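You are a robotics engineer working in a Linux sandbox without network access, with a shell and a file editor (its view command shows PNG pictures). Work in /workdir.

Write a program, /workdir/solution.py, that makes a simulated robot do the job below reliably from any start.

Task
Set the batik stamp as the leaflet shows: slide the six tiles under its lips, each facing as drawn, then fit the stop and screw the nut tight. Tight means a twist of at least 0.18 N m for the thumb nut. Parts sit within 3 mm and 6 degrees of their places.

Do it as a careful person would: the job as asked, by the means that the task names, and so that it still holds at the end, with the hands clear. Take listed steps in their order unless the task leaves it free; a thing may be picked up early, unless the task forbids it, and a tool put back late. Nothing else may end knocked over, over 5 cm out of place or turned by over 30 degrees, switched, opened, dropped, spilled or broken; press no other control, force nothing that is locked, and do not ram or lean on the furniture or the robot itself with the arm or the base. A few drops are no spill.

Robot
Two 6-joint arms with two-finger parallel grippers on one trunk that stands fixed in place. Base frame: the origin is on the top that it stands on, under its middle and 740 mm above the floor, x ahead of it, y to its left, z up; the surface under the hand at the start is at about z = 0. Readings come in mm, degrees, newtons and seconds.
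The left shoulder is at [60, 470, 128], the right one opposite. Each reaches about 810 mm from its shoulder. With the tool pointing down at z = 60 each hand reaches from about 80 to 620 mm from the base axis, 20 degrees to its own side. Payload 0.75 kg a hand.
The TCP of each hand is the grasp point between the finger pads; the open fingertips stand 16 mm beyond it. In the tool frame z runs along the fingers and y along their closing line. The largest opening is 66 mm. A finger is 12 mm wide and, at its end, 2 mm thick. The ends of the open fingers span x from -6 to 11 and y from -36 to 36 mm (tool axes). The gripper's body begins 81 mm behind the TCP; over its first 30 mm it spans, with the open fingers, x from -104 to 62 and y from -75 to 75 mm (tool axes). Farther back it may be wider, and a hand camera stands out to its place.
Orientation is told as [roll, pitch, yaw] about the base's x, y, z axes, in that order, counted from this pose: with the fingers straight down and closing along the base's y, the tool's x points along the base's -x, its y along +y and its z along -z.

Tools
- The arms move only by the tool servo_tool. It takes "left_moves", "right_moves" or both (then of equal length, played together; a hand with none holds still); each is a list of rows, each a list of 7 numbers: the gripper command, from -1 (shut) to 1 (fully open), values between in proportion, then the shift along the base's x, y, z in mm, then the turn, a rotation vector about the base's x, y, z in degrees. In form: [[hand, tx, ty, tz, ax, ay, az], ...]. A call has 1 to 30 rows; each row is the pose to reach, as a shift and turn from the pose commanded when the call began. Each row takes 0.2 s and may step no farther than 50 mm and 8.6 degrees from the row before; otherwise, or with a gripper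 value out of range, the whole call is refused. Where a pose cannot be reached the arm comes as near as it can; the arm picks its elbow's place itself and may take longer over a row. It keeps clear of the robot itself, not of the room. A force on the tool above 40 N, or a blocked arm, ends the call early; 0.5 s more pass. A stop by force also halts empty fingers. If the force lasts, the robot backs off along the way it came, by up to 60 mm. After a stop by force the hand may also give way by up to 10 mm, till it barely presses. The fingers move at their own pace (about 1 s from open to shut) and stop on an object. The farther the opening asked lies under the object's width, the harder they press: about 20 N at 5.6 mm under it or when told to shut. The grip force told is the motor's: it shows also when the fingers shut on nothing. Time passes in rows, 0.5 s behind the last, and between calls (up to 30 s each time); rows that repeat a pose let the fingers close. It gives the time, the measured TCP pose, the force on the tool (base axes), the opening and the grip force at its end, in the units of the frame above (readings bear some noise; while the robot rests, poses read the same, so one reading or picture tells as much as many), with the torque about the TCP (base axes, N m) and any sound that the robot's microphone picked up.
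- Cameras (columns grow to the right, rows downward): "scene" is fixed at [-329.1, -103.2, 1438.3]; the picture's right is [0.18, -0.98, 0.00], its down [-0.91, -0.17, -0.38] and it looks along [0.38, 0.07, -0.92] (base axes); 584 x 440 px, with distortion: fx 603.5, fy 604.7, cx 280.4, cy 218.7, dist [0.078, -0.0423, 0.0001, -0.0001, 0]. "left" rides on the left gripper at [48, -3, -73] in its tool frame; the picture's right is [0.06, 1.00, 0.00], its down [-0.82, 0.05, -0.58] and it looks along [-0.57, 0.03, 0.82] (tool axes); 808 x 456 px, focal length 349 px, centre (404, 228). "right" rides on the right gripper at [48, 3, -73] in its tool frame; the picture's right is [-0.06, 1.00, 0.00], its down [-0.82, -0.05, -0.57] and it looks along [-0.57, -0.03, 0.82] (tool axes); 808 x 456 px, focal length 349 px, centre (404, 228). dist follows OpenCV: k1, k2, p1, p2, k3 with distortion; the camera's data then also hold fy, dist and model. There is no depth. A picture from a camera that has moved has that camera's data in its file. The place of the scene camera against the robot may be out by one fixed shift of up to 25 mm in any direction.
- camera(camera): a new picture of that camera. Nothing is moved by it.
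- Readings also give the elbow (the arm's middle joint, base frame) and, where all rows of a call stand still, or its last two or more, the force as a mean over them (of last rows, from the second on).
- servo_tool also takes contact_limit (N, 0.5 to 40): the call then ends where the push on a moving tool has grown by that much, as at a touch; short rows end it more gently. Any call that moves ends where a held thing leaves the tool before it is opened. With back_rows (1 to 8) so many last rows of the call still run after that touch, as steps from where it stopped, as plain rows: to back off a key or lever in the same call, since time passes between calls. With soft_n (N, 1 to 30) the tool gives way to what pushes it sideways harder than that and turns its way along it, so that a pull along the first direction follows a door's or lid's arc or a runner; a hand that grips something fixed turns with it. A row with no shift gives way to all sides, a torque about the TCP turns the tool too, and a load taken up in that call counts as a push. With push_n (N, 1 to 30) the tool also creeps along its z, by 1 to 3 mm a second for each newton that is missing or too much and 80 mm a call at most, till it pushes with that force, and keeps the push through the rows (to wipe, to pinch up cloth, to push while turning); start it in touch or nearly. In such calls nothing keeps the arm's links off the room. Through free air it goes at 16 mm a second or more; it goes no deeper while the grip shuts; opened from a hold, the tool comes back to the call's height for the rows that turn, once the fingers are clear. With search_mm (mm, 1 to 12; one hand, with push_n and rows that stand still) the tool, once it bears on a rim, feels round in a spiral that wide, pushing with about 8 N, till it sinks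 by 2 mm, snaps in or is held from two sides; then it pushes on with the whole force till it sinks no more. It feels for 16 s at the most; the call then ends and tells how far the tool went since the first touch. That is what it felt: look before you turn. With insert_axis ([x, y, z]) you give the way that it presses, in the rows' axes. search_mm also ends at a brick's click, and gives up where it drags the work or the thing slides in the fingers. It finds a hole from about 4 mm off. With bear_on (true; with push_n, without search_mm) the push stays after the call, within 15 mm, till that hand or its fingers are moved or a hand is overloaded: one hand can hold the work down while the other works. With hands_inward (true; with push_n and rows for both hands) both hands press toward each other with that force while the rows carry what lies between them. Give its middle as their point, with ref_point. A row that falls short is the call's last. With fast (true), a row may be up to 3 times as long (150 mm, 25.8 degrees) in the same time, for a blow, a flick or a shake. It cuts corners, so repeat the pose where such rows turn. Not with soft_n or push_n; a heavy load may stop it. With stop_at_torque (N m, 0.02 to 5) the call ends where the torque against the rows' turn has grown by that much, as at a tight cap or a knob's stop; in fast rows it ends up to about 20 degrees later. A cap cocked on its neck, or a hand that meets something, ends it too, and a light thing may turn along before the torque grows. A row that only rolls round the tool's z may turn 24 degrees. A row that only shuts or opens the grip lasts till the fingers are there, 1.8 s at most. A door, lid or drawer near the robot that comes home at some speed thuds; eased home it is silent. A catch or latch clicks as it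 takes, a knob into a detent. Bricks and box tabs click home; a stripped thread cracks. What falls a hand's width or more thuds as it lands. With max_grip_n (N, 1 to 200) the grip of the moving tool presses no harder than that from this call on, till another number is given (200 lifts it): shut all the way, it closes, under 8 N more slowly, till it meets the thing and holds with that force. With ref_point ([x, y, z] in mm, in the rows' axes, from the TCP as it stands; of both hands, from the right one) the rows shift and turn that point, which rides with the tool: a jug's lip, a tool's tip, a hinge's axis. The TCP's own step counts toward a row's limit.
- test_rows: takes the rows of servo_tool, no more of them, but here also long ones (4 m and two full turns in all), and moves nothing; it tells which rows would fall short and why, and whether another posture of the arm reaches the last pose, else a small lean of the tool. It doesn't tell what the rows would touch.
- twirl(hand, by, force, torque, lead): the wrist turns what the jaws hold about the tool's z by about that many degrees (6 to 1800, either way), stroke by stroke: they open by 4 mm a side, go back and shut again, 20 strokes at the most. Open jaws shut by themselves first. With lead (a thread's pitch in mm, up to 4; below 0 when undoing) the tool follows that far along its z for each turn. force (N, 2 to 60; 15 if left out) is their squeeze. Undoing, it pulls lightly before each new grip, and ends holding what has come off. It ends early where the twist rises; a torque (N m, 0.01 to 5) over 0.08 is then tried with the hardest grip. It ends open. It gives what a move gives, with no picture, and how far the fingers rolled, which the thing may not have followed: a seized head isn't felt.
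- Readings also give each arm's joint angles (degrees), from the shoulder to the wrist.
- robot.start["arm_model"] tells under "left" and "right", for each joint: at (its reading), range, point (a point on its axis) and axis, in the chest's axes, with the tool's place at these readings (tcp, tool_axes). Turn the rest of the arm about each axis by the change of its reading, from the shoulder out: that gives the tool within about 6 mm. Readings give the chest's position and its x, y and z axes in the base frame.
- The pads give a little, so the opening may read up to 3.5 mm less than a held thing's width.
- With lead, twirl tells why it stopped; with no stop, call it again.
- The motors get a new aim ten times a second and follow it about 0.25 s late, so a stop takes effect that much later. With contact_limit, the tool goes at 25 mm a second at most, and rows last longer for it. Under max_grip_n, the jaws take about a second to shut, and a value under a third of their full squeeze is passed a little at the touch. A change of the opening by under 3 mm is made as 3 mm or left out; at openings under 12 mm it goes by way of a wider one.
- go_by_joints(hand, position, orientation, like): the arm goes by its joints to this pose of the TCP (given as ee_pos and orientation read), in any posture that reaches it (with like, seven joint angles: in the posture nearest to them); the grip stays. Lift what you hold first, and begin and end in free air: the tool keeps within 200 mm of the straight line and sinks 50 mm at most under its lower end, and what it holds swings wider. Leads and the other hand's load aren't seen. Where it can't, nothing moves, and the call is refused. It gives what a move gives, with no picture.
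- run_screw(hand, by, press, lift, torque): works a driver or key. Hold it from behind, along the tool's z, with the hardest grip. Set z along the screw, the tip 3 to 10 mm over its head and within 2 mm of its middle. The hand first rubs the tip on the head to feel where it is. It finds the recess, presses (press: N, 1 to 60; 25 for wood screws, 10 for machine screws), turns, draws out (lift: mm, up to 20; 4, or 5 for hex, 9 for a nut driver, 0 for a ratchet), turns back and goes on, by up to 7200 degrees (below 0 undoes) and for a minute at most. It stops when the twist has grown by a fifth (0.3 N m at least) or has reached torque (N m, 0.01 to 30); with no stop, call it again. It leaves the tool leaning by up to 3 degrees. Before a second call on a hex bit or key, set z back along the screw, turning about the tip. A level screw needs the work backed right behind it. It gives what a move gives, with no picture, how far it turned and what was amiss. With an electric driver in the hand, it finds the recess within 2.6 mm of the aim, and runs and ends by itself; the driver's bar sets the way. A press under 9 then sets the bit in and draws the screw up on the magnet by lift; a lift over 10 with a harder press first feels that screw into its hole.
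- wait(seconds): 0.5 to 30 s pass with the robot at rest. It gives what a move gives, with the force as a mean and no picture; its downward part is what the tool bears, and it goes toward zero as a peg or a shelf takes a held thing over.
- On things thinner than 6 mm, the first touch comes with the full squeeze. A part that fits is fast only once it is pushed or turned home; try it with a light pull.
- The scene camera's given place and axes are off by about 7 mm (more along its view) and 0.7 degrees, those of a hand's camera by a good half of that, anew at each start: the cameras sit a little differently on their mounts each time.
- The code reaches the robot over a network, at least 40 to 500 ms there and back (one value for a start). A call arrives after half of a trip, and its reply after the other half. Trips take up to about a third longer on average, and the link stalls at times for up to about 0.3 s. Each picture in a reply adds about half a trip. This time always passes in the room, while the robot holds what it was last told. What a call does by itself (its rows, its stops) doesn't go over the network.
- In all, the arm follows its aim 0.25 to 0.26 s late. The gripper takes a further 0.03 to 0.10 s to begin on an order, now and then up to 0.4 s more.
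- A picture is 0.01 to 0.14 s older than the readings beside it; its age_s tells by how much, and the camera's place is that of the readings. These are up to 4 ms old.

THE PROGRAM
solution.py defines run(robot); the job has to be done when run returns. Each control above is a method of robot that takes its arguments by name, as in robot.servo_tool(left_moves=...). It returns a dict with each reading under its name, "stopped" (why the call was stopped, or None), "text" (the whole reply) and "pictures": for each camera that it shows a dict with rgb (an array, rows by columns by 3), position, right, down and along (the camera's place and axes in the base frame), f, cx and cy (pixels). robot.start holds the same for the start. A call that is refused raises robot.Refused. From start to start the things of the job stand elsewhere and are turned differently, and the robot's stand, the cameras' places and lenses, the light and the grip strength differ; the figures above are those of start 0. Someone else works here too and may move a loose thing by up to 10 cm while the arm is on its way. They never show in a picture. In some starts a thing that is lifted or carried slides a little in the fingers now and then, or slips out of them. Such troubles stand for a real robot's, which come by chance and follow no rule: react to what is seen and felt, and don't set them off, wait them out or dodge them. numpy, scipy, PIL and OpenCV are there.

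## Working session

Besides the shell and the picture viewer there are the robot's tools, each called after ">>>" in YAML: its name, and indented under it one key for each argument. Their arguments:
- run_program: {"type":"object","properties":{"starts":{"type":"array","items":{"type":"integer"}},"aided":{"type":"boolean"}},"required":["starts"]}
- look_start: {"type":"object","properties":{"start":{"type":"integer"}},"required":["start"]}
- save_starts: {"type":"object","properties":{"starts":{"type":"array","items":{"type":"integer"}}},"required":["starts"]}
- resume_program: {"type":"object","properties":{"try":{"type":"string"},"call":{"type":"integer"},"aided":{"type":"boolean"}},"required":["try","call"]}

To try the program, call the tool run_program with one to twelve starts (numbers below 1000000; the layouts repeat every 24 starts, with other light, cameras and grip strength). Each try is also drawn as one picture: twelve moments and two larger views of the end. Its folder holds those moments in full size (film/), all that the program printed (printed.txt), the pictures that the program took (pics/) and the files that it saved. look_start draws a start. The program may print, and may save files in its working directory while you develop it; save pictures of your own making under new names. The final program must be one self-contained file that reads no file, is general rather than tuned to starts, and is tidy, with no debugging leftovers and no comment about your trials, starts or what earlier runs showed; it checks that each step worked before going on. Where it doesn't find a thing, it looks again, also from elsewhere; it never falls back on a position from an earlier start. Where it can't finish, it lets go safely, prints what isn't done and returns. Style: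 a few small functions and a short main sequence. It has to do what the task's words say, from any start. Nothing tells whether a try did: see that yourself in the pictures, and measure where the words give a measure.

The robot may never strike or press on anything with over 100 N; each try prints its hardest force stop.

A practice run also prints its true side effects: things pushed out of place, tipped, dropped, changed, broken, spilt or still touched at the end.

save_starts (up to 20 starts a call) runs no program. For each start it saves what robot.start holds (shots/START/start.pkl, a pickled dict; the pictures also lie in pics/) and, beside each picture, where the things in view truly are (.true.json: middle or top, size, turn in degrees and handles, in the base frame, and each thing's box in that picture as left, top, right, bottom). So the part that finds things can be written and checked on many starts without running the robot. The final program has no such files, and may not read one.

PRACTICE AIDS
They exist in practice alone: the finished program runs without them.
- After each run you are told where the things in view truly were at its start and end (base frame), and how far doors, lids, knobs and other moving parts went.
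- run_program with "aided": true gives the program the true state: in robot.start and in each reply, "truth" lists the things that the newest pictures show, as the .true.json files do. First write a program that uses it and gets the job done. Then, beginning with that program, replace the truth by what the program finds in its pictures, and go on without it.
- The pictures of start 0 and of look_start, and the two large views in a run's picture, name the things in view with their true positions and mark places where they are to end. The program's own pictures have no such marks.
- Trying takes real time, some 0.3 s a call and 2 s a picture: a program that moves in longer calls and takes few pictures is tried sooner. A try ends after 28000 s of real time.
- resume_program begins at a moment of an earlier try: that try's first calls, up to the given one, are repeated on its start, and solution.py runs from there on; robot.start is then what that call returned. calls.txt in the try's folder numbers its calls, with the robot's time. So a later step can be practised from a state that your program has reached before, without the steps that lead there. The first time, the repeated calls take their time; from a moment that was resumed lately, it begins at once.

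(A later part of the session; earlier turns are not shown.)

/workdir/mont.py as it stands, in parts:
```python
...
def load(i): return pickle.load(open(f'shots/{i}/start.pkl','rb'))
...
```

View /workdir/v/s0.png

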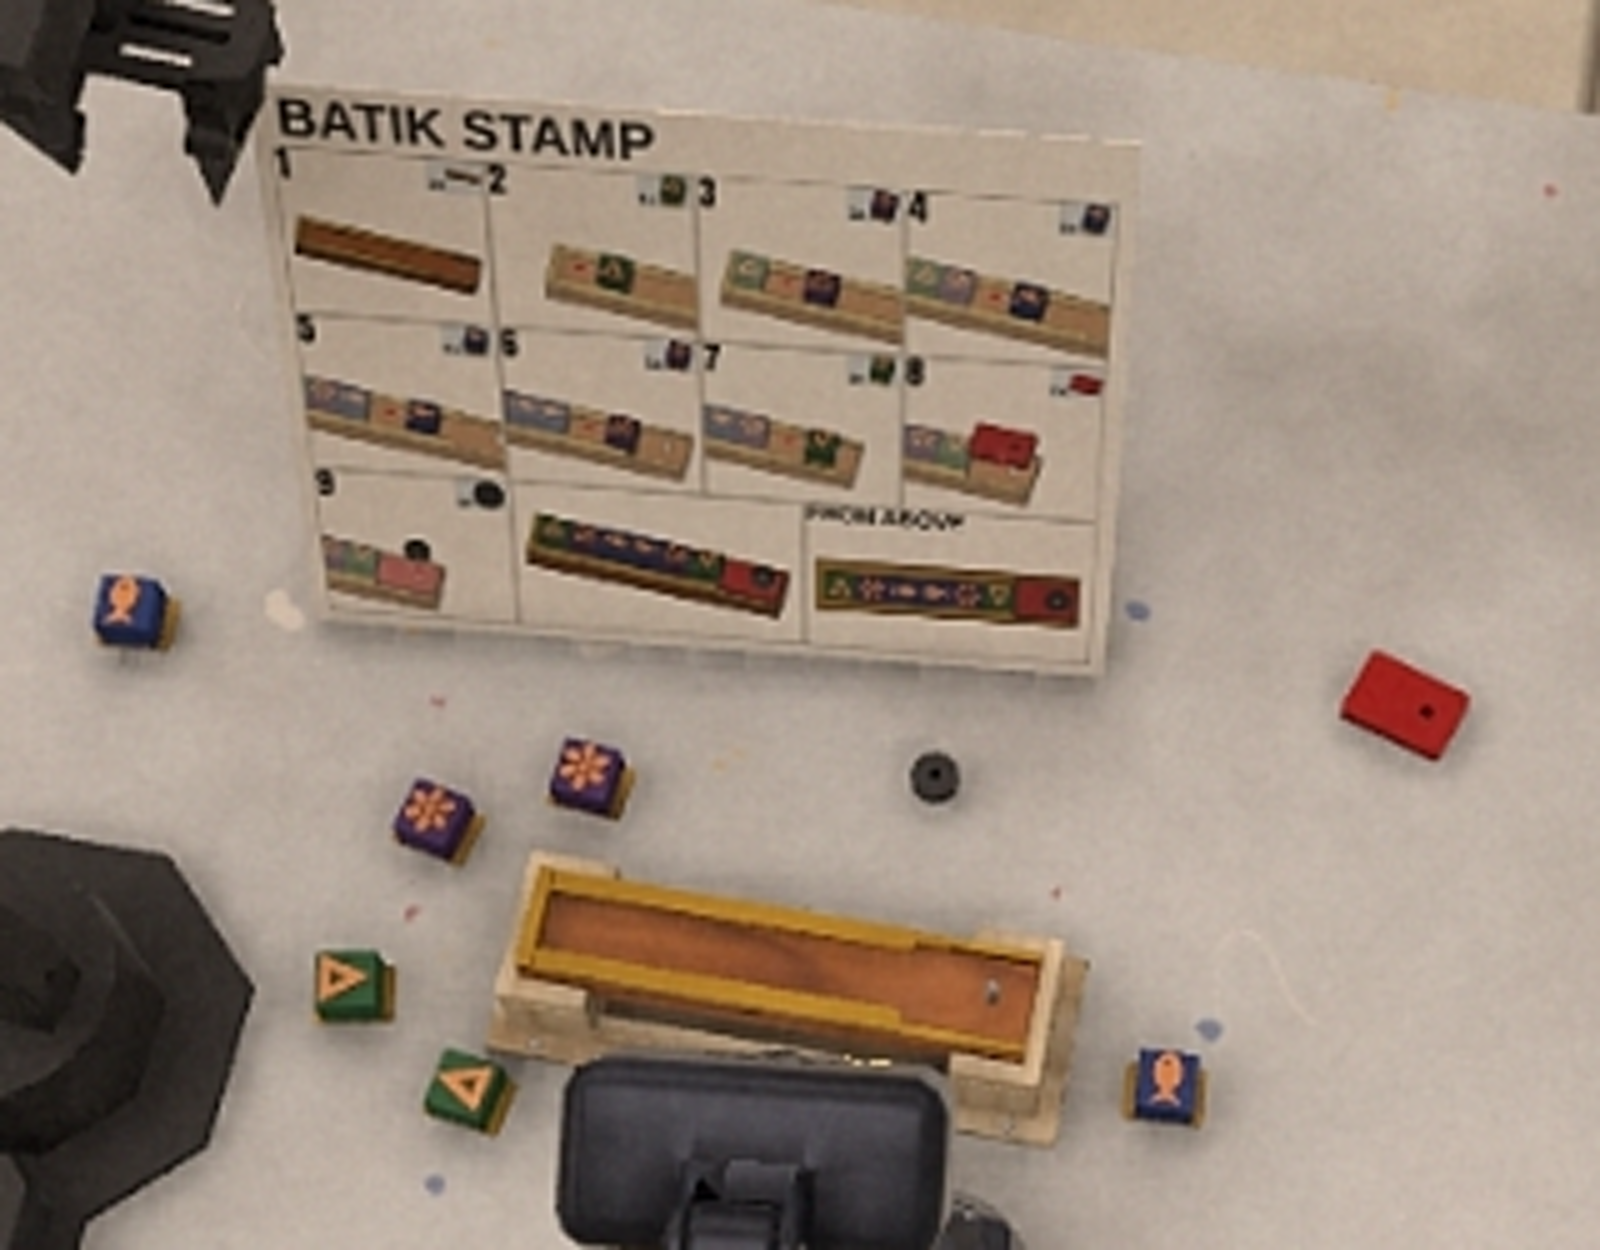

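View /workdir/v/m0.png

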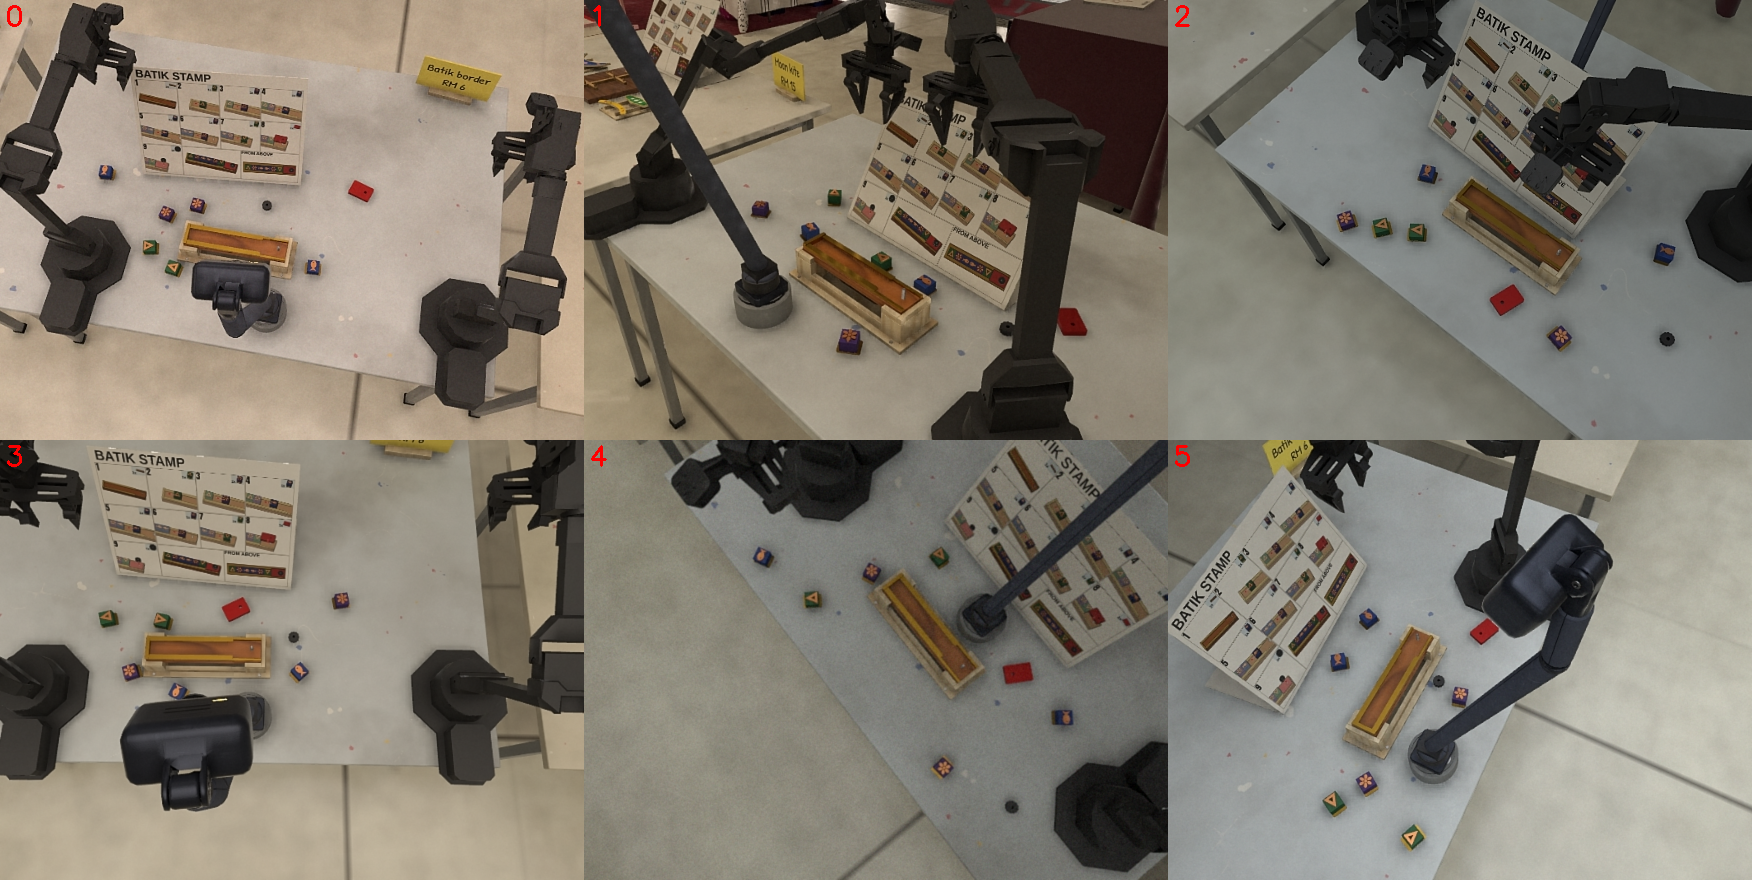

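View /workdir/v/m1.png

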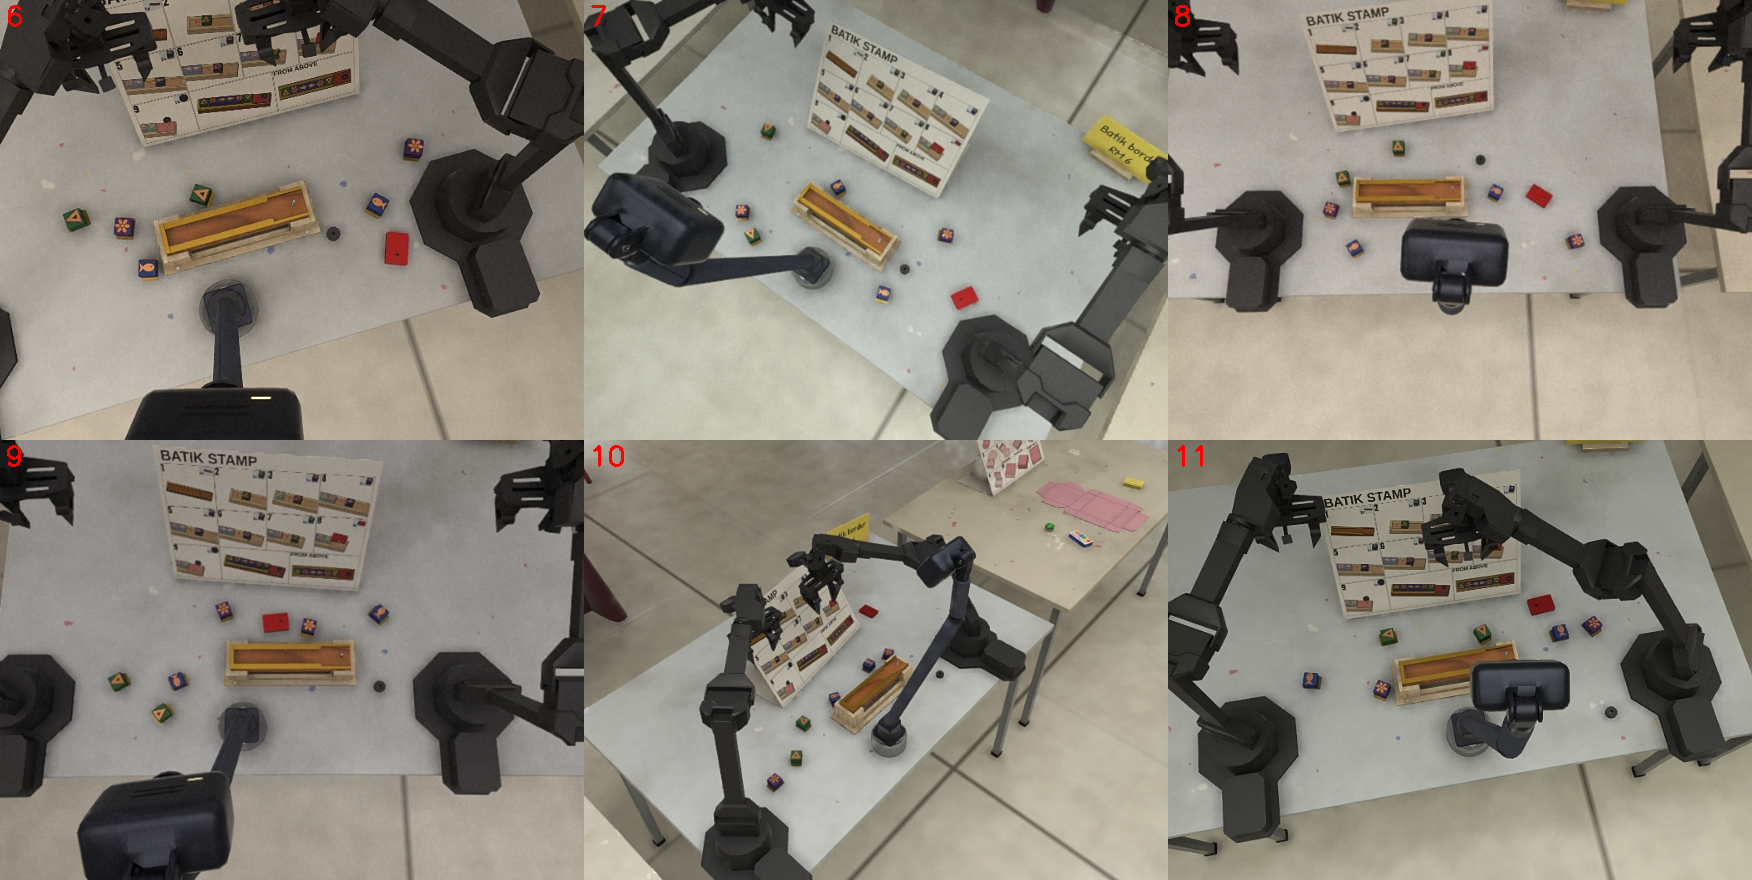

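View /workdir/v/m2.png

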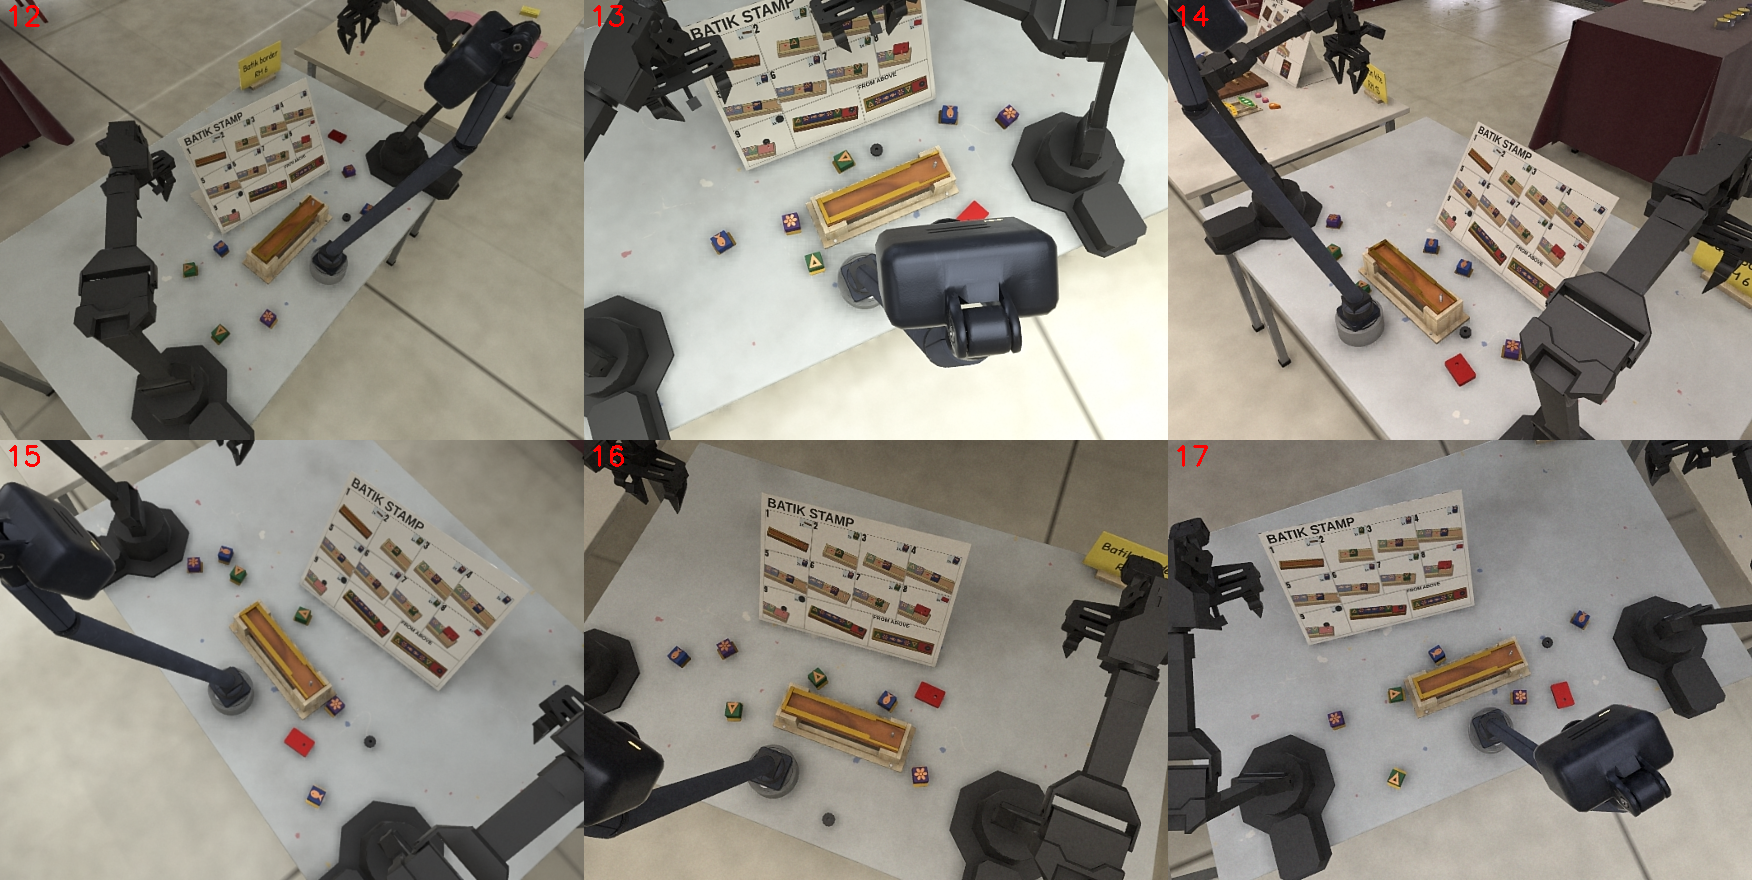

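View /workdir/v/m3.png

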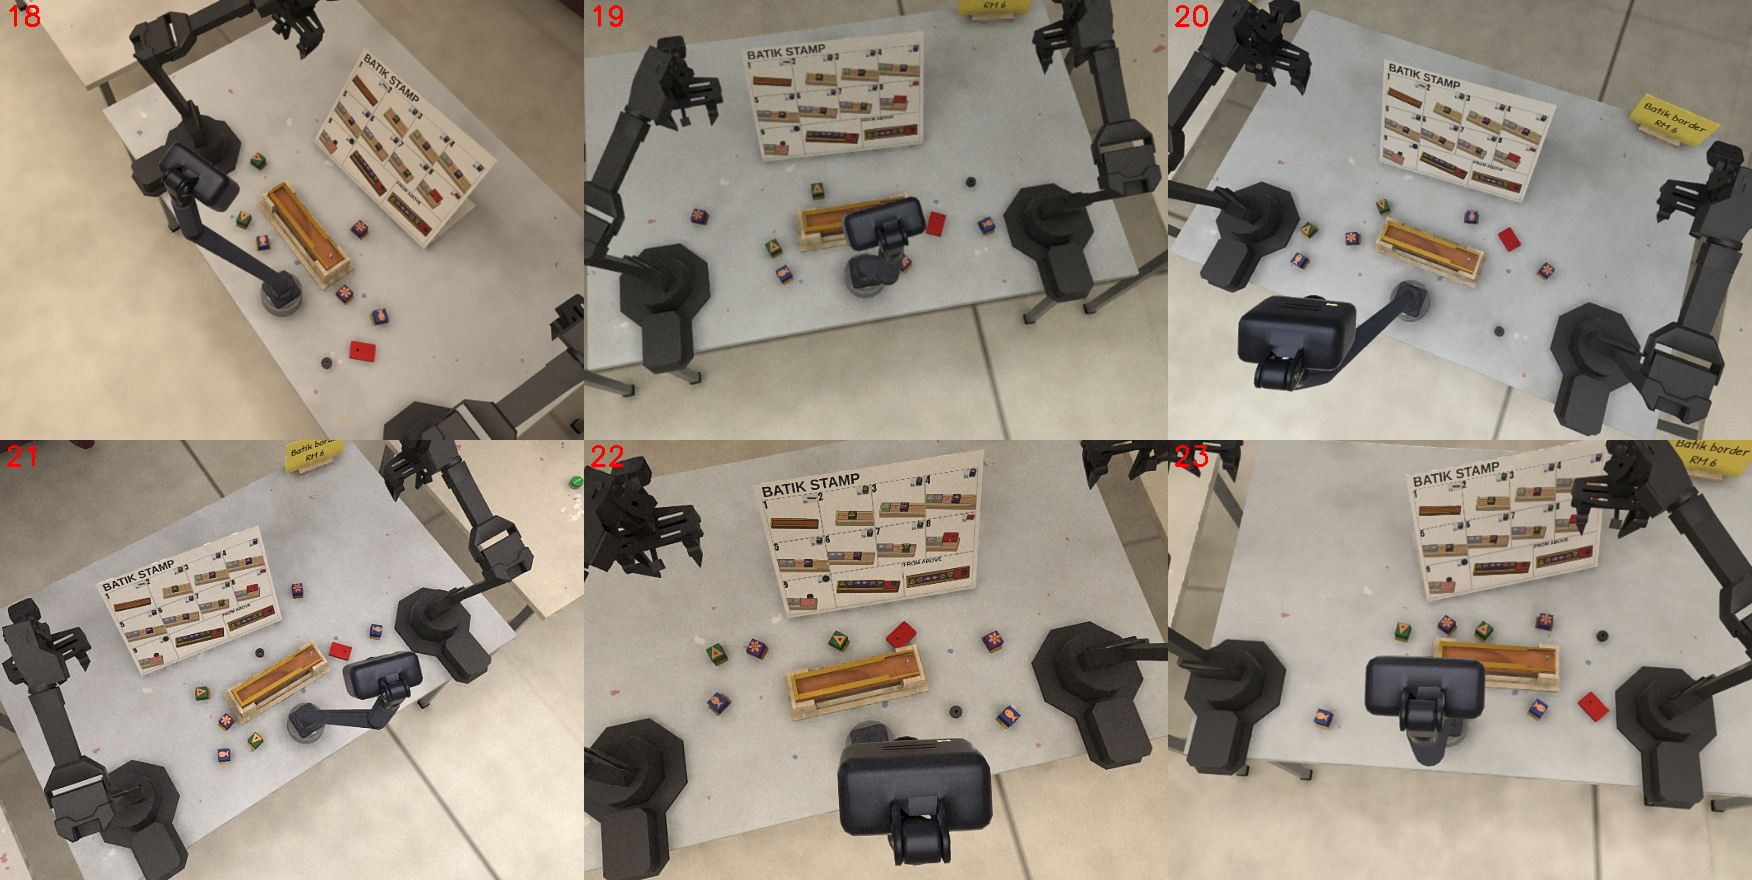

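```bash
cd /workdir; python3 -c "
import json,pickle,numpy as np
for i in range(24):
    s=pickle.load(open(f'shots/{i}/start.pkl','rb'))
    T={}
    for c in ('scene','left','right'):
      for x in json.load(open(f'shots/{i}/pics/000_{c}.true.json'))['things']: T[(x['name'],tuple(x['centre']))]=x
    p=s['pictures']['scene']
    print(i,'cam',p['position'],p['f'],p['rgb'].shape[:2],'L',s['left_ee_pos'],s['left_orientation'],'R',s['right_ee_pos'],s['right_orientation'], s['arm_model']['left']['point'][0],s['arm_model']['right']['point'][0])
    print('    ',' '.join(f\"{x['name'].split()[0][:4]}({x['centre'][0]:.0f},{x['centre'][1]:.0f},{x['yaw']:.0f})\" for x in T.values()))
"
```

```text
0 cam [-329.1 -103.2 1438.3] 603.5 (440, 584) L [390.4, 427.0, 295.0] [0.2, 0.8, 0.0] R [300.6, -470.3, 325.2] [-0.2, 0.6, 0.1] [60.0, 470.0, -48.0] [60.0, -470.0, -48.0]
     shoo(65,247,-8) flow(240,226,-4) fish(290,484,5) fish(128,-95,3) flow(203,298,169) shoo(107,317,-168) end(359,-185,-108) thum(274,50,-84) leaf(423,192,-84)
1 cam [-395.  -636.2  658. ] 545.8 (440, 584) L [345.9, 69.5, 259.1] [0.8, 0.6, -0.3] R [306.7, -174.8, 286.2] [-0.6, 0.6, 0.2] [60.0, 470.0, -48.0] [60.0, -470.0, -48.0]
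     shoo(235,-65,-3) flow(44,-175,35) fish(205,114,74) fish(240,-172,-93) flow(183,264,-146) shoo(339,185,-48) end(354,-401,-134) thum(259,-338,62) leaf(400,-100,-92) stam(140,-100,-90)
2 cam [ 793.4  260.6 1017.5] 524.3 (440, 584) L [321.3, 145.7, 261.1] [0.6, 0.5, -0.1] R [304.8, -177.1, 261.3] [-0.6, 0.6, 0.3] [60.0, 470.0, -48.0] [60.0, -470.0, -48.0]
     shoo(479,-56,-144) flow(477,297,166) fish(356,-127,-157) fish(202,369,108) flow(550,-190,-121) shoo(516,-122,-128) end(477,175,-20) thum(352,457,87) stam(360,100,90) leaf(174,6,86)
3 cam [-166.9  -60.6 1081.6] 485.9 (440, 584) L [278.7, 312.5, 352.9] [0.5, 0.6, -0.1] R [300.7, -470.4, 325.1] [-0.1, 0.6, -0.2] [60.0, 470.0, -48.0] [60.0, -470.0, -48.0]
     shoo(225,336,15) flow(279,-211,9) fish(53,162,156) fish(104,-112,42) flow(98,270,20) shoo(221,209,169) end(257,39,-62) thum(188,-98,-30) leaf(421,112,-94) stam(140,100,-90)
4 cam [ 378.4   46.8 1137.1] 536.2 (440, 584) L [300.5, 470.7, 325.3] [-0.1, 0.7, 0.0] R [240.6, -342.6, 374.4] [-0.4, 0.5, 0.0] [60.0, 470.0, -48.0] [60.0, -470.0, -48.0]
     shoo(260,-259,-124) flow(262,193,-84) fish(288,-402,28) fish(-2,268,51) flow(121,-227,-66) shoo(-19,-163,-1) end(9,139,-30) thum(201,340,-146) stam(110,-50,90)
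5 cam [-180.3  294.4 1055.1] 532.2 (440, 584) L [300.4, 469.8, 325.2] [0.1, 0.7, 0.0] R [306.0, -284.8, 340.1] [-0.4, 0.5, 0.3] [60.0, 470.0, -48.0] [60.0, -470.0, -48.0]
     shoo(132,163,64) flow(10,-146,-166) fish(287,-103,-51) fish(285,-230,160) flow(96,103,60) shoo(-34,152,157) end(32,-320,68) thum(68,-160,23) leaf(444,-149,-85) stam(140,-100,-90)
6 cam [ -84.   -62.4 1020. ] 580.9 (440, 584) L [347.5, 60.4, 261.8] [0.6, 0.4, -0.3] R [297.2, -192.5, 301.2] [-0.4, 0.4, 0.2] [60.0, 470.0, -48.0] [60.0, -470.0, -48.0]
     shoo(213,-3,-35) flow(192,-403,66) fish(109,119,-104) fish(108,-307,44) flow(193,143,-109) shoo(230,223,7) end(23,-317,159) thum(80,-215,-55) leaf(426,-133,-91) stam(140,-50,-90)
7 cam [-123.  -244.2 1076.2] 433.1 (440, 584) L [378.6, 326.0, 261.9] [0.3, 0.6, -0.1] R [301.0, -470.0, 325.0] [-0.1, 0.6, -0.1] [60.0, 470.0, -48.0] [60.0, -470.0, -48.0]
     shoo(244,337,104) flow(265,-231,-159) fish(216,77,156) fish(49,-180,-72) flow(18,241,126) shoo(-19,178,154) end(156,-350,148) thum(131,-190,88) leaf(427,56,-87)
8 cam [-1.8900e+02 -6.0000e-01  1.1232e+03] 459.6 (440, 584) L [317.5, 456.7, 306.2] [-0.1, 0.8, 0.0] R [300.7, -470.3, 325.2] [-0.1, 0.6, 0.0] [60.0, 470.0, -48.0] [60.0, -470.0, -48.0]
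     shoo(274,132,-89) flow(22,-306,-167) fish(11,235,-58) fish(150,-115,-118) flow(109,297,74) shoo(192,271,-76) end(141,-225,-125) thum(240,-80,-133) leaf(446,104,-82)
9 cam [ -98.6  -77.2 1054.7] 486.3 (440, 584) L [303.7, 287.6, 347.8] [0.4, 0.7, -0.1] R [300.9, -469.5, 325.1] [-0.1, 0.7, 0.1] [60.0, 470.0, -48.0] [60.0, -470.0, -48.0]
     shoo(99,271,29) flow(220,-143,-104) fish(99,144,-156) fish(248,-300,-44) flow(259,47,-68) shoo(30,174,-142) end(233,-69,-84) thum(87,-294,-20) leaf(419,-54,-95)
10 cam [-641.5  798.1 1378.9] 603.5 (440, 584) L [320.4, 148.3, 260.8] [0.8, 0.5, -0.3] R [336.8, -103.1, 259.7] [-0.7, 0.6, 0.3] [60.0, 470.0, -48.0] [60.0, -470.0, -48.0]
     shoo(151,212,-138) flow(218,-257,116) fish(217,-9,63) fish(233,-180,8) flow(138,303,1) shoo(223,118,-85) end(410,-379,-175) thum(46,-302,-44) leaf(441,-79,-81) stam(140,-100,-90)
11 cam [-323.1  106.2 1280.2] 603.5 (440, 584) L [374.5, 286.0, 261.0] [0.5, 0.8, -0.1] R [287.2, -33.0, 259.5] [-0.9, 0.4, 0.2] [60.0, 470.0, -48.0] [60.0, -470.0, -48.0]
     shoo(224,-74,108) flow(200,-327,-64) fish(178,324,-13) fish(195,-249,4) flow(130,172,58) shoo(254,142,4) end(276,-225,95) thum(-7,-315,24) leaf(413,24,-91) stam(140,0,-90)
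12 cam [-224.   467.4  939. ] 379.8 (440, 584) L [332.9, 252.4, 261.0] [0.5, 0.7, -0.2] R [300.7, -469.1, 325.3] [0.1, 0.6, 0.3] [60.0, 470.0, -48.0] [60.0, -470.0, -48.0]
     shoo(88,323,-2) flow(157,-324,-28) fish(262,154,-94) fish(22,-230,-83) flow(25,216,95) shoo(277,256,141) end(287,-436,-175) thum(58,-170,40) stam(140,0,-90) leaf(348,-109,-102)
13 cam [-159.1   47.9  993. ] 529.3 (440, 584) L [321.8, 145.2, 260.3] [0.8, 0.6, -0.3] R [322.9, -141.0, 261.2] [-0.5, 0.5, 0.3] [60.0, 470.0, -48.0] [60.0, -470.0, -48.0]
     shoo(72,72,-97) flow(196,-406,-163) fish(179,219,-170) fish(247,-297,151) flow(162,84,79) shoo(240,-59,6) end(34,-244,112) thum(238,-130,116) leaf(396,-84,-91) stam(140,-100,-90)
14 cam [-316.8 -598.6  830.5] 466.3 (440, 584) L [311.4, 440.9, 323.2] [0.2, 0.6, 0.1] R [300.5, -469.6, 325.0] [0.1, 0.7, 0.2] [60.0, 470.0, -48.0] [60.0, -470.0, -48.0]
     shoo(75,233,14) flow(191,-266,-145) fish(274,81,-143) fish(282,-32,-157) flow(144,337,-142) shoo(56,80,103) end(84,-223,79) thum(153,-168,58)
15 cam [-101.6 -322.2 1044.7] 482.2 (440, 584) L [273.2, 352.0, 282.5] [0.3, 0.6, -0.1] R [301.0, -469.5, 325.0] [0.1, 0.6, 0.1] [60.0, 470.0, -48.0] [60.0, -470.0, -48.0]
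     shoo(247,56,30) flow(167,-165,-86) fish(197,310,-56) fish(13,-290,116) flow(116,331,-123) shoo(188,243,114) end(55,-180,-73) thum(178,-271,58) stam(140,0,-90)
16 cam [-137.5 -240.1 1066.5] 523.1 (440, 584) L [377.3, 361.3, 262.1] [0.3, 0.7, -0.1] R [300.6, -470.5, 324.8] [-0.1, 0.7, 0.1] [60.0, 470.0, -48.0] [60.0, -470.0, -48.0]
     shoo(91,134,108) flow(96,-282,-66) fish(163,303,165) fish(223,-168,166) flow(217,212,-128) shoo(221,-6,-29) end(272,-250,-96) thum(-47,-138,24) leaf(421,-26,-87)
17 cam [-119.2  132.9 1095.6] 474.0 (440, 584) L [304.7, 368.9, 346.3] [0.3, 0.7, -0.1] R [300.5, -469.8, 324.8] [-0.1, 0.7, 0.2] [60.0, 470.0, -48.0] [60.0, -470.0, -48.0]
     shoo(159,173,169) flow(48,-95,-21) fish(218,48,-78) fish(171,-313,127) flow(155,320,-94) shoo(-19,235,-134) end(17,-193,173) thum(148,-214,-173) leaf(426,110,-97)
18 cam [-275.8 -401.4 1378. ] 602.3 (440, 584) L [311.8, 388.8, 327.2] [0.3, 0.6, 0.0] R [300.7, -470.3, 325.0] [-0.1, 0.7, 0.1] [60.0, 470.0, -48.0] [60.0, -470.0, -48.0]
     shoo(37,223,122) flow(126,-85,8) fish(40,140,65) fish(161,-177,-113) flow(263,31,9) shoo(165,347,-165) end(78,-216,136) thum(-7,-191,-5) leaf(441,116,-85) stam(140,100,-90)
19 cam [-388.4   72.  1393.6] 603.5 (440, 584) L [284.3, 307.4, 341.6] [0.5, 0.5, -0.1] R [300.6, -469.3, 325.5] [0.1, 0.6, -0.1] [60.0, 470.0, -48.0] [60.0, -470.0, -48.0]
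     shoo(110,207,-69) flow(19,-95,125) fish(39,190,112) fish(77,-317,-76) flow(221,377,-22) shoo(242,80,-91) end(105,-197,-26) thum(201,-309,-99) leaf(437,-7,-93) stam(140,0,-90)
20 cam [ -93.6 -130.4 1123.5] 432.6 (440, 584) L [312.7, 385.5, 325.2] [0.2, 0.7, 0.0] R [300.3, -469.6, 325.0] [0.0, 0.7, 0.1] [60.0, 470.0, -48.0] [60.0, -470.0, -48.0]
     shoo(211,168,132) flow(199,-303,-110) fish(-3,313,-10) fish(269,-70,-166) flow(99,209,-156) shoo(80,327,-110) end(248,-187,-129) thum(11,-237,-3) leaf(443,29,-87)
21 cam [-271.8  267.7 1399.5] 546.9 (440, 584) L [277.4, 417.3, 375.7] [0.2, 0.6, 0.0] R [300.7, -470.3, 325.5] [-0.1, 0.6, 0.0] [60.0, 470.0, -48.0] [60.0, -470.0, -48.0]
     shoo(220,190,156) flow(346,-198,-115) fish(44,223,63) fish(119,-314,-130) flow(118,173,18) shoo(34,135,14) end(125,-197,-139) thum(239,-4,48)
22 cam [-132.3   22.9 1034.2] 514.9 (440, 584) L [329.4, 258.1, 288.2] [0.6, 0.6, -0.1] R [300.4, -469.5, 325.2] [-0.1, 0.7, 0.1] [60.0, 470.0, -48.0] [60.0, -470.0, -48.0]
     shoo(238,18,-42) flow(164,-301,-76) fish(160,286,37) fish(2,-284,31) flow(259,192,143) shoo(267,276,-72) end(221,-117,122) thum(35,-185,40) stam(140,0,-90) leaf(401,-98,-93)
23 cam [-250.1  -26.5 1107.2] 517.7 (440, 584) L [396.9, 469.1, 287.0] [0.1, 0.8, 0.0] R [320.3, -268.6, 291.4] [-0.4, 0.3, 0.1] [60.0, 470.0, -48.0] [60.0, -470.0, -48.0]
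     shoo(222,-72,-124) flow(254,-212,172) fish(-7,264,77) fish(46,-198,-122) flow(231,14,147) shoo(208,114,79) end(62,-318,43) thum(230,-343,-18) leaf(444,-108,-73) stam(140,-100,-90)
```

```bash
cd /workdir; cat > xlib.py <<'E'
import numpy as np, cv2, pickle, time
from scipy.spatial.transform import Rotation as Rot
R0=np.diag([-1.,1.,-1.])
def rot_of(o): return Rot.from_euler('xyz',o,degrees=True).as_matrix()@R0
def pose(r,h): return np.array(r[h+'_ee_pos'],float), rot_of(r[h+'_orientation'])
class X:
    def __init__(s,robot):
        s.robot=robot; s.r=robot.start; s.g={'left':1,'right':1}; s.log=[]
    def rec(s,tag,r):
        s.r=r if 'left_ee_pos' in r else s.r
        s.log.append((tag,r)); return r
    def move(s,h,p,o,step=40,**kw):
        p0,Ra=pose(s.r,h); d=np.array(p)-p0
        w=Rot.from_matrix(rot_of(o)@Ra.T).as_rotvec(degrees=True)
        n=int(max(np.linalg.norm(d)/step,np.linalg.norm(w)/8))+1
        rows=[[s.g[h],*(d*(i+1)/n),*(w*(i+1)/n)] for i in range(n)]
        t=time.time()
        r=s.robot.servo_tool(**{h+'_moves':[[float(x) for x in a] for a in rows]},**kw)
        print('move',h,p,o,'->',r[h+'_ee_pos'],r[h+'_orientation'],r[h+'_force'],r[h+'_joint angles'],r['stopped'],list(r.get('pictures',{})),r['clock'],round(time.time()-t,1))
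        return s.rec('move',r)
    def pic(s,c):
        t=time.time(); r=s.robot.camera(camera=c); print('pic',round(time.time()-t,1)); return s.rec('pic',r)
    def save(s): pickle.dump(s.log,open('log.pkl','wb'))
E
cat xlib.py - > solution.py <<'E'
def run(robot):
    x=X(robot)
    print([a for a in dir(robot) if not a.startswith('_')])
    print(robot.start['truth'])
    r=x.move('left',[200,250,330],[0,0,-45])
    print(r['text']); print(r.keys())
    r=x.move('left',[140,100,220],[0,0,-90]); r=x.pic('left'); print(r['text']); print(r.keys()); print(r.get('truth'))
    x.move('left',[140,40,140],[0,0,-90]); x.pic('left')
    x.move('left',[140,40,140],[0,0,-135]); 
    x.move('left',[140,40,140],[0,0,-180]); x.pic('left')
    x.move('left',[140,170,140],[0,0,-180]); x.pic('left')
    x.move('left',[140,170,140],[0,0,-90]); x.pic('left')
    x.move('left',[225,209,140],[0,0,-90]);
    x.move('left',[225,209,70],[0,0,-90]); x.pic('left')
    x.move('left',[225,209,140],[0,0,-90]);
    x.move('left',[250,39,140],[0,0,-90]);
    x.move('left',[250,39,70],[0,0,-90]); x.pic('left')
    x.move('left',[230,39,170],[0,0,-90]);
    x.move('left',[230,30,170],[0,0,0]); x.pic('left')
    x.move('left',[280,0,170],[0,-20,0]); x.pic('left')
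    x.pic('scene')
    x.save()
E
```

```text
(no output)
```

>>> run_program:
  starts: [3]
  aided: true

```text
start 3: the program ran to its end; ended at 29 s after 25 calls; force stops 0; side effects: none; picture: runs/003_start3/film.png
truly, at the start (base frame, mm): shoot tile middle [225.0, 336.0, 15.0], turned 15.0 degrees; flower tile middle [279.0, -211.0, 15.0], turned 9.0 degrees; fish tile middle [53.0, 162.0, 15.0], turned 156.0 degrees; fish tile middle [104.0, -112.0, 15.0], turned 42.0 degrees; flower tile middle [98.0, 270.0, 15.0], turned 20.0 degrees; shoot tile middle [221.0, 209.0, 15.0], turned 169.0 degrees; end stop middle [257.0, 39.0, 5.0], turned -62.0 degrees; thumb nut middle [188.0, -98.0, 7.0], turned -30.0 degrees; leaflet middle [421.0, 112.0, 133.0], turned -94.0 degrees; stamp back middle [140.0, 100.0, 49.0], turned -90.0 degrees
truly, at the end (base frame, mm): shoot tile middle [225.0, 336.0, 15.0], turned 15.0 degrees; flower tile middle [279.0, -211.0, 15.0], turned 9.0 degrees; fish tile middle [53.0, 162.0, 15.0], turned 156.0 degrees; fish tile middle [104.0, -112.0, 15.0], turned 42.0 degrees; flower tile middle [98.0, 270.0, 15.0], turned 20.0 degrees; shoot tile middle [221.0, 209.0, 15.0], turned 169.0 degrees; end stop middle [257.0, 39.0, 5.0], turned -62.0 degrees; thumb nut middle [188.0, -98.0, 7.0], turned -30.0 degrees; leaflet middle [421.0, 112.0, 133.0], turned -94.0 degrees; stamp back middle [140.0, 100.0, 49.0], turned -90.0 degrees
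.0, -98.0, 7.0], 'size': [26.0, 26.0, 13.0], 'yaw': -30.0, 'tilt': 0, 'foot_top_z': [0.0, 13.0]}, {'name': 'stamp back', 'centre': [140.0, 100.0, 49.0], 'size': [250.0, 56.0, 75.0], 'yaw': -90.0, 'tilt': 0, 'foot_top_z': [12.0, 87.0]}, {'name': 'leaflet', 'centre': [421.0, 112.0, 133.0], 'size': [420.0, 193.0, 265.0], 'yaw': -94.0, 'tilt': 0, 'foot_top_z': [0.0, 265.0]}]
move left [140, 40, 140] [0, 0, -90] -> [142.9, 39.2, 140.1] [-0.2, 0.2, -90.4] [-1.1, 6.0, -1.8] [79.0, 17.0, 0.0, 84.0, 0.2, 79.2, -11.5] None [] 5.4 0.8
pic 0.7
move left [140, 40, 140] [0, 0, -135] -> [140.7, 36.4, 139.9] [-0.2, -0.8, -134.7] [0.0, -0.9, 0.8] [79.1, 17.2, 0.0, 83.8, 0.8, 78.7, -55.8] None [] 7.6 1.1
move left [140, 40, 140] [0, 0, -180] -> [139.9, 39.0, 137.5] [-0.2, -0.8, -179.9] [1.4, -5.6, 1.0] [79.2, 17.2, 0.0, 84.4, 0.7, 78.8, -100.9] None [] 9.5 1.0
pic 0.6
move left [140, 170, 140] [0, 0, -180] -> [136.2, 170.9, 144.1] [-0.4, -0.2, 179.7] [1.1, -4.9, 1.3] [75.6, -6.8, 0.0, 114.1, 0.1, 73.1, -104.7] None [] 11.4 0.9
pic 0.7
move left [140, 170, 140] [0, 0, -90] -> [142.2, 172.9, 140.8] [1.1, 1.0, -90.4] [-0.6, 2.4, -1.0] [75.4, -6.5, 0.0, 114.4, -1.4, 72.8, -14.7] None [] 14.8 1.8
pic 0.6
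move left [225, 209, 140] [0, 0, -90] -> [224.3, 208.9, 140.5] [-0.3, 0.5, -89.8] [-1.2, 1.3, -0.9] [57.9, -6.5, 0.0, 114.5, -0.1, 72.6, -31.9] None [] 16.5 0.8
move left [225, 209, 70] [0, 0, -90] -> [225.8, 207.4, 73.3] [0.2, -0.8, -89.8] [0.0, -1.1, 2.5] [57.6, -1.5, 0.0, 122.9, 0.2, 57.8, -32.4] None [] 17.6 0.8
pic 0.5
move left [225, 209, 140] [0, 0, -90] -> [224.2, 210.2, 130.9] [-0.7, 1.1, -89.9] [0.3, 0.2, -3.6] [57.7, -5.6, 0.0, 115.5, 0.0, 71.5, -32.3] None [] 19.0 0.7
move left [250, 39, 140] [0, 0, -90] -> [250.1, 39.1, 140.9] [0.4, -0.3, -90.2] [-3.2, 6.8, -1.7] [66.3, 23.1, 0.0, 74.6, -0.2, 81.9, -24.0] None [] 20.7 0.9
move left [250, 39, 70] [0, 0, -90] -> [251.0, 38.1, 77.9] [0.5, -0.7, -90.2] [-0.2, -0.6, 1.5] [66.2, 25.9, 0.0, 82.4, -0.2, 70.9, -23.9] None [] 21.9 0.6
pic 0.7
move left [230, 39, 170] [0, 0, -90] -> [231.3, 39.4, 151.1] [-0.7, 1.9, -89.7] [-0.2, 0.5, -3.9] [68.3, 23.0, 0.0, 72.8, -0.1, 86.3, -21.4] None [] 23.5 0.8
move left [230, 30, 170] [0, 0, 0] -> [228.6, 29.8, 182.0] [1.8, -1.9, -0.4] [-2.4, 6.7, -2.3] [70.1, 23.7, 0.0, 65.8, -2.4, 91.6, 69.6] None [] 26.8 1.8
pic 0.6
move left [280, 0, 170] [0, -20, 0] -> [279.8, 2.9, 169.2] [0.4, -19.4, -0.2] [-1.9, 8.2, -2.7] [71.8, 27.9, 0.0, 63.6, -18.6, 83.0, 73.1] None [] 28.4 0.9
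pic 0.6
pic 0.6
```

```bash
cd /workdir; ls runs/003_start3 runs/003_start3/pics; cut -c1-600 runs/003_start3/printed.txt | head -70; cat runs/003_start3/calls.txt | head -5 | cut -c1-300
```

```text
runs/003_start3:
calls.txt
film
film.png
log.pkl
pics
printed.txt
solution.py

runs/003_start3/pics:
000_left.json
000_left.png
000_right.json
000_right.png
000_scene.json
000_scene.png
003_left.json
003_left.png
006_left.json
006_left.png
009_left.json
009_left.png
012_left.json
012_left.png
014_left.json
014_left.png
018_left.json
018_left.png
023_left.json
023_left.png
026_left.json
026_left.png
029_left.json
029_left.png
030_scene.json
030_scene.png
['Refused', 'start']
[{'name': 'shoot tile', 'centre': [225.0, 336.0, 15.0], 'size': [30.0, 40.0, 29.0], 'yaw': 15.0, 'tilt': 0, 'foot_top_z': [0.0, 29.0]}, {'name': 'flower tile', 'centre': [279.0, -211.0, 15.0], 'size': [30.0, 40.0, 29.0], 'yaw': 9.0, 'tilt': 0, 'foot_top_z': [0.0, 29.0]}, {'name': 'fish tile', 'centre': [53.0, 162.0, 15.0], 'size': [30.0, 40.0, 29.0], 'yaw': 156.0, 'tilt': 0, 'foot_top_z': [0.0, 29.0]}, {'name': 'fish tile', 'centre': [104.0, -112.0, 15.0], 'size': [30.0, 40.0, 29.0], 'yaw': 42.0, 'tilt': 0, 'foot_top_z': [0.0, 29.0]}, {'name': 'flower tile', 'centre': [98.0, 270.0, 15.0], 'siz
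move left [200, 250, 330] [0, 0, -45] -> [201.5, 249.5, 330.2] [-0.3, 0.5, -44.4] [1.9, -3.3, 3.3] [57.0, -15.1, 0.0, 86.3, 0.4, 109.2, 12.7] None [] 1.9 1.0
clock: 1.9
left_ee_pos: [201.5, 249.5, 330.2]
left_orientation: [-0.3, 0.5, -44.4]
left_force: [1.9, -3.3, 3.3]
left_moment: [0.1, 0.06, -0.02]
left_finger_gap: 66.0
left_finger_force: 0.0
left_joint angles: [57.0, -15.1, 0.0, 86.3, 0.4, 109.2, 12.7]
left_elbow: [49.0, 486.9, 433.0]
right_ee_pos: [300.7, -470.4, 325.1]
right_orientation: [-0.1, 0.6, -0.2]
right_force: [-1.4, 0.2, -0.8]
right_moment: [-0.01, -0.08, -0.01]
right_finger_gap: 66.0
right_finger_force: 0.0
right_joint angles: [0.0, -19.1, 0.0, 90.9, -0.1, 108.9, 0.1]
right_elbow: [18.1, -470.0, 430.9]
left joints allow a turn about the tool's z of: [180.0, -160.0]
chest position: [0.1, -0.1, 127.9]
chest axes: [[1.0, 0.0, 0.0], [0.0, 1.0, 0.0], [0.0, 0.0, 1.0]]
dict_keys(['stopped', 'text', 'clock', 'left_ee_pos', 'left_orientation', 'left_force', 'left_moment', 'left_finger_gap', 'left_finger_force', 'left_joint angles', 'left_elbow', 'right_ee_pos', 'right_orientation', 'right_force', 'right_moment', 'right_finger_gap', 'right_finger_force', 'right_joint angles', 'right_elbow', "left joints allow a turn about the tool's z of", 'chest position', 'chest axes', 'truth', 'pictures'])
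move left [140, 100, 220] [0, 0, -90] -> [135.0, 106.1, 216.5] [-0.4, 0.1, -90.2] [-1.3, 5.8, -2.2] [78.1, 2.5, 0.0, 89.3, 0.4, 88.5, -12.1] None [] 3.8 1.1
pic 0.6
taken
dict_keys(['stopped', 'text', 'taken', 'truth', 'pictures'])
[{'name': 'shoot tile', 'centre': [225.0, 336.0, 15.0], 'size': [30.0, 40.0, 29.0], 'yaw': 15.0, 'tilt': 0, 'foot_top_z': [0.0, 29.0]}, {'name': 'flower tile', 'centre': [279.0, -211.0, 15.0], 'size': [30.0, 40.0, 29.0], 'yaw': 9.0, 'tilt': 0, 'foot_top_z': [0.0, 29.0]}, {'name': 'fish tile', 'centre': [53.0, 162.0, 15.0], 'size': [30.0, 40.0, 29.0], 'yaw': 156.0, 'tilt': 0, 'foot_top_z': [0.0, 29.0]}, {'name': 'fish tile', 'centre': [104.0, -112.0, 15.0], 'size': [30.0, 40.0, 29.0], 'yaw': 42.0, 'tilt': 0, 'foot_top_z': [0.0, 29.0]}, {'name': 'flower tile', 'centre': [98.0, 270.0, 15.0], 'siz
move left [140, 40, 140] [0, 0, -90] -> [142.9, 39.2, 140.1] [-0.2, 0.2, -90.4] [-1.1, 6.0, -1.8] [79.0, 17.0, 0.0, 84.0, 0.2, 79.2, -11.5] None [] 5.4 0.8
pic 0.7
move left [140, 40, 140] [0, 0, -135] -> [140.7, 36.4, 139.9] [-0.2, -0.8, -134.7] [0.0, -0.9, 0.8] [79.1, 17.2, 0.0, 83.8, 0.8, 78.7, -55.8] None [] 7.6 1.1
move left [140, 40, 140] [0, 0, -180] -> [139.9, 39.0, 137.5] [-0.2, -0.8, -179.9] [1.4, -5.6, 1.0] [79.2, 17.2, 0.0, 84.4, 0.7, 78.8, -100.9] None [] 9.5 1.0
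pic 0.6
move left [140, 170, 140] [0, 0, -180] -> [136.2, 170.9, 144.1] [-0.4, -0.2, 179.7] [1.1, -4.9, 1.3] [75.6, -6.8, 0.0, 114.1, 0.1, 73.1, -104.7] None [] 11.4 0.9
pic 0.7
move left [140, 170, 140] [0, 0, -90] -> [142.2, 172.9, 140.8] [1.1, 1.0, -90.4] [-0.6, 2.4, -1.0] [75.4, -6.5, 0.0, 114.4, -1.4, 72.8, -14.7] None [] 14.8 1.8
pic 0.6
move left [225, 209, 140] [0, 0, -90] -> [224.3, 208.9, 140.5] [-0.3, 0.5, -89.8] [-1.2, 1.3, -0.9] [57.9, -6.5, 0.0, 114.5, -0.1, 72.6, -31.9] None [] 16.5 0.8
move left [225, 209, 70] [0, 0, -90] -> [225.8, 207.4, 73.3] [0.2, -0.8, -89.8] [0.0, -1.1, 2.5] [57.6, -1.5, 0.0, 122.9, 0.2, 57.8, -32.4] None [] 17.6 0.8
pic 0.5
move left [225, 209, 140] [0, 0, -90] -> [224.2, 210.2, 130.9] [-0.7, 1.1, -89.9] [0.3, 0.2, -3.6] [57.7, -5.6, 0.0, 115.5, 0.0, 71.5, -32.3] None [] 19.0 0.7
move left [250, 39, 140] [0, 0, -90] -> [250.1, 39.1, 140.9] [0.4, -0.3, -90.2] [-3.2, 6.8, -1.7] [66.3, 23.1, 0.0, 74.6, -0.2, 81.9, -24.0] None [] 20.7 0.9
move left [250, 39, 70] [0, 0, -90] -> [251.0, 38.1, 77.9] [0.5, -0.7, -90.2] [-0.2, -0.6, 1.5] [66.2, 25.9, 0.0, 82.4, -0.2, 70.9, -23.9] None [] 21.9 0.6
pic 0.7
move left [230, 39, 170] [0, 0, -90] -> [231.3, 39.4, 151.1] [-0.7, 1.9, -89.7] [-0.2, 0.5, -3.9] [68.3, 23.0, 0.0, 72.8, -0.1, 86.3, -21.4] None [] 23.5 0.8
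move left [230, 30, 170] [0, 0, 0] -> [228.6, 29.8, 182.0] [1.8, -1.9, -0.4] [-2.4, 6.7, -2.3] [70.1, 23.7, 0.0, 65.8, -2.4, 91.6, 69.6] None [] 26.8 1.8
pic 0.6
move left [280, 0, 170] [0, -20, 0] -> [279.8, 2.9, 169.2] [0.4, -19.4, -0.2] [-1.9, 8.2, -2.7] [71.8, 27.9, 0.0, 63.6, -18.6, 83.0, 73.1] None [] 28.4 0.9
pic 0.6
pic 0.6
1 1.9 s servo_tool
2 3.8 s servo_tool
3 4.0 s camera
4 5.4 s servo_tool
5 5.6 s camera
```

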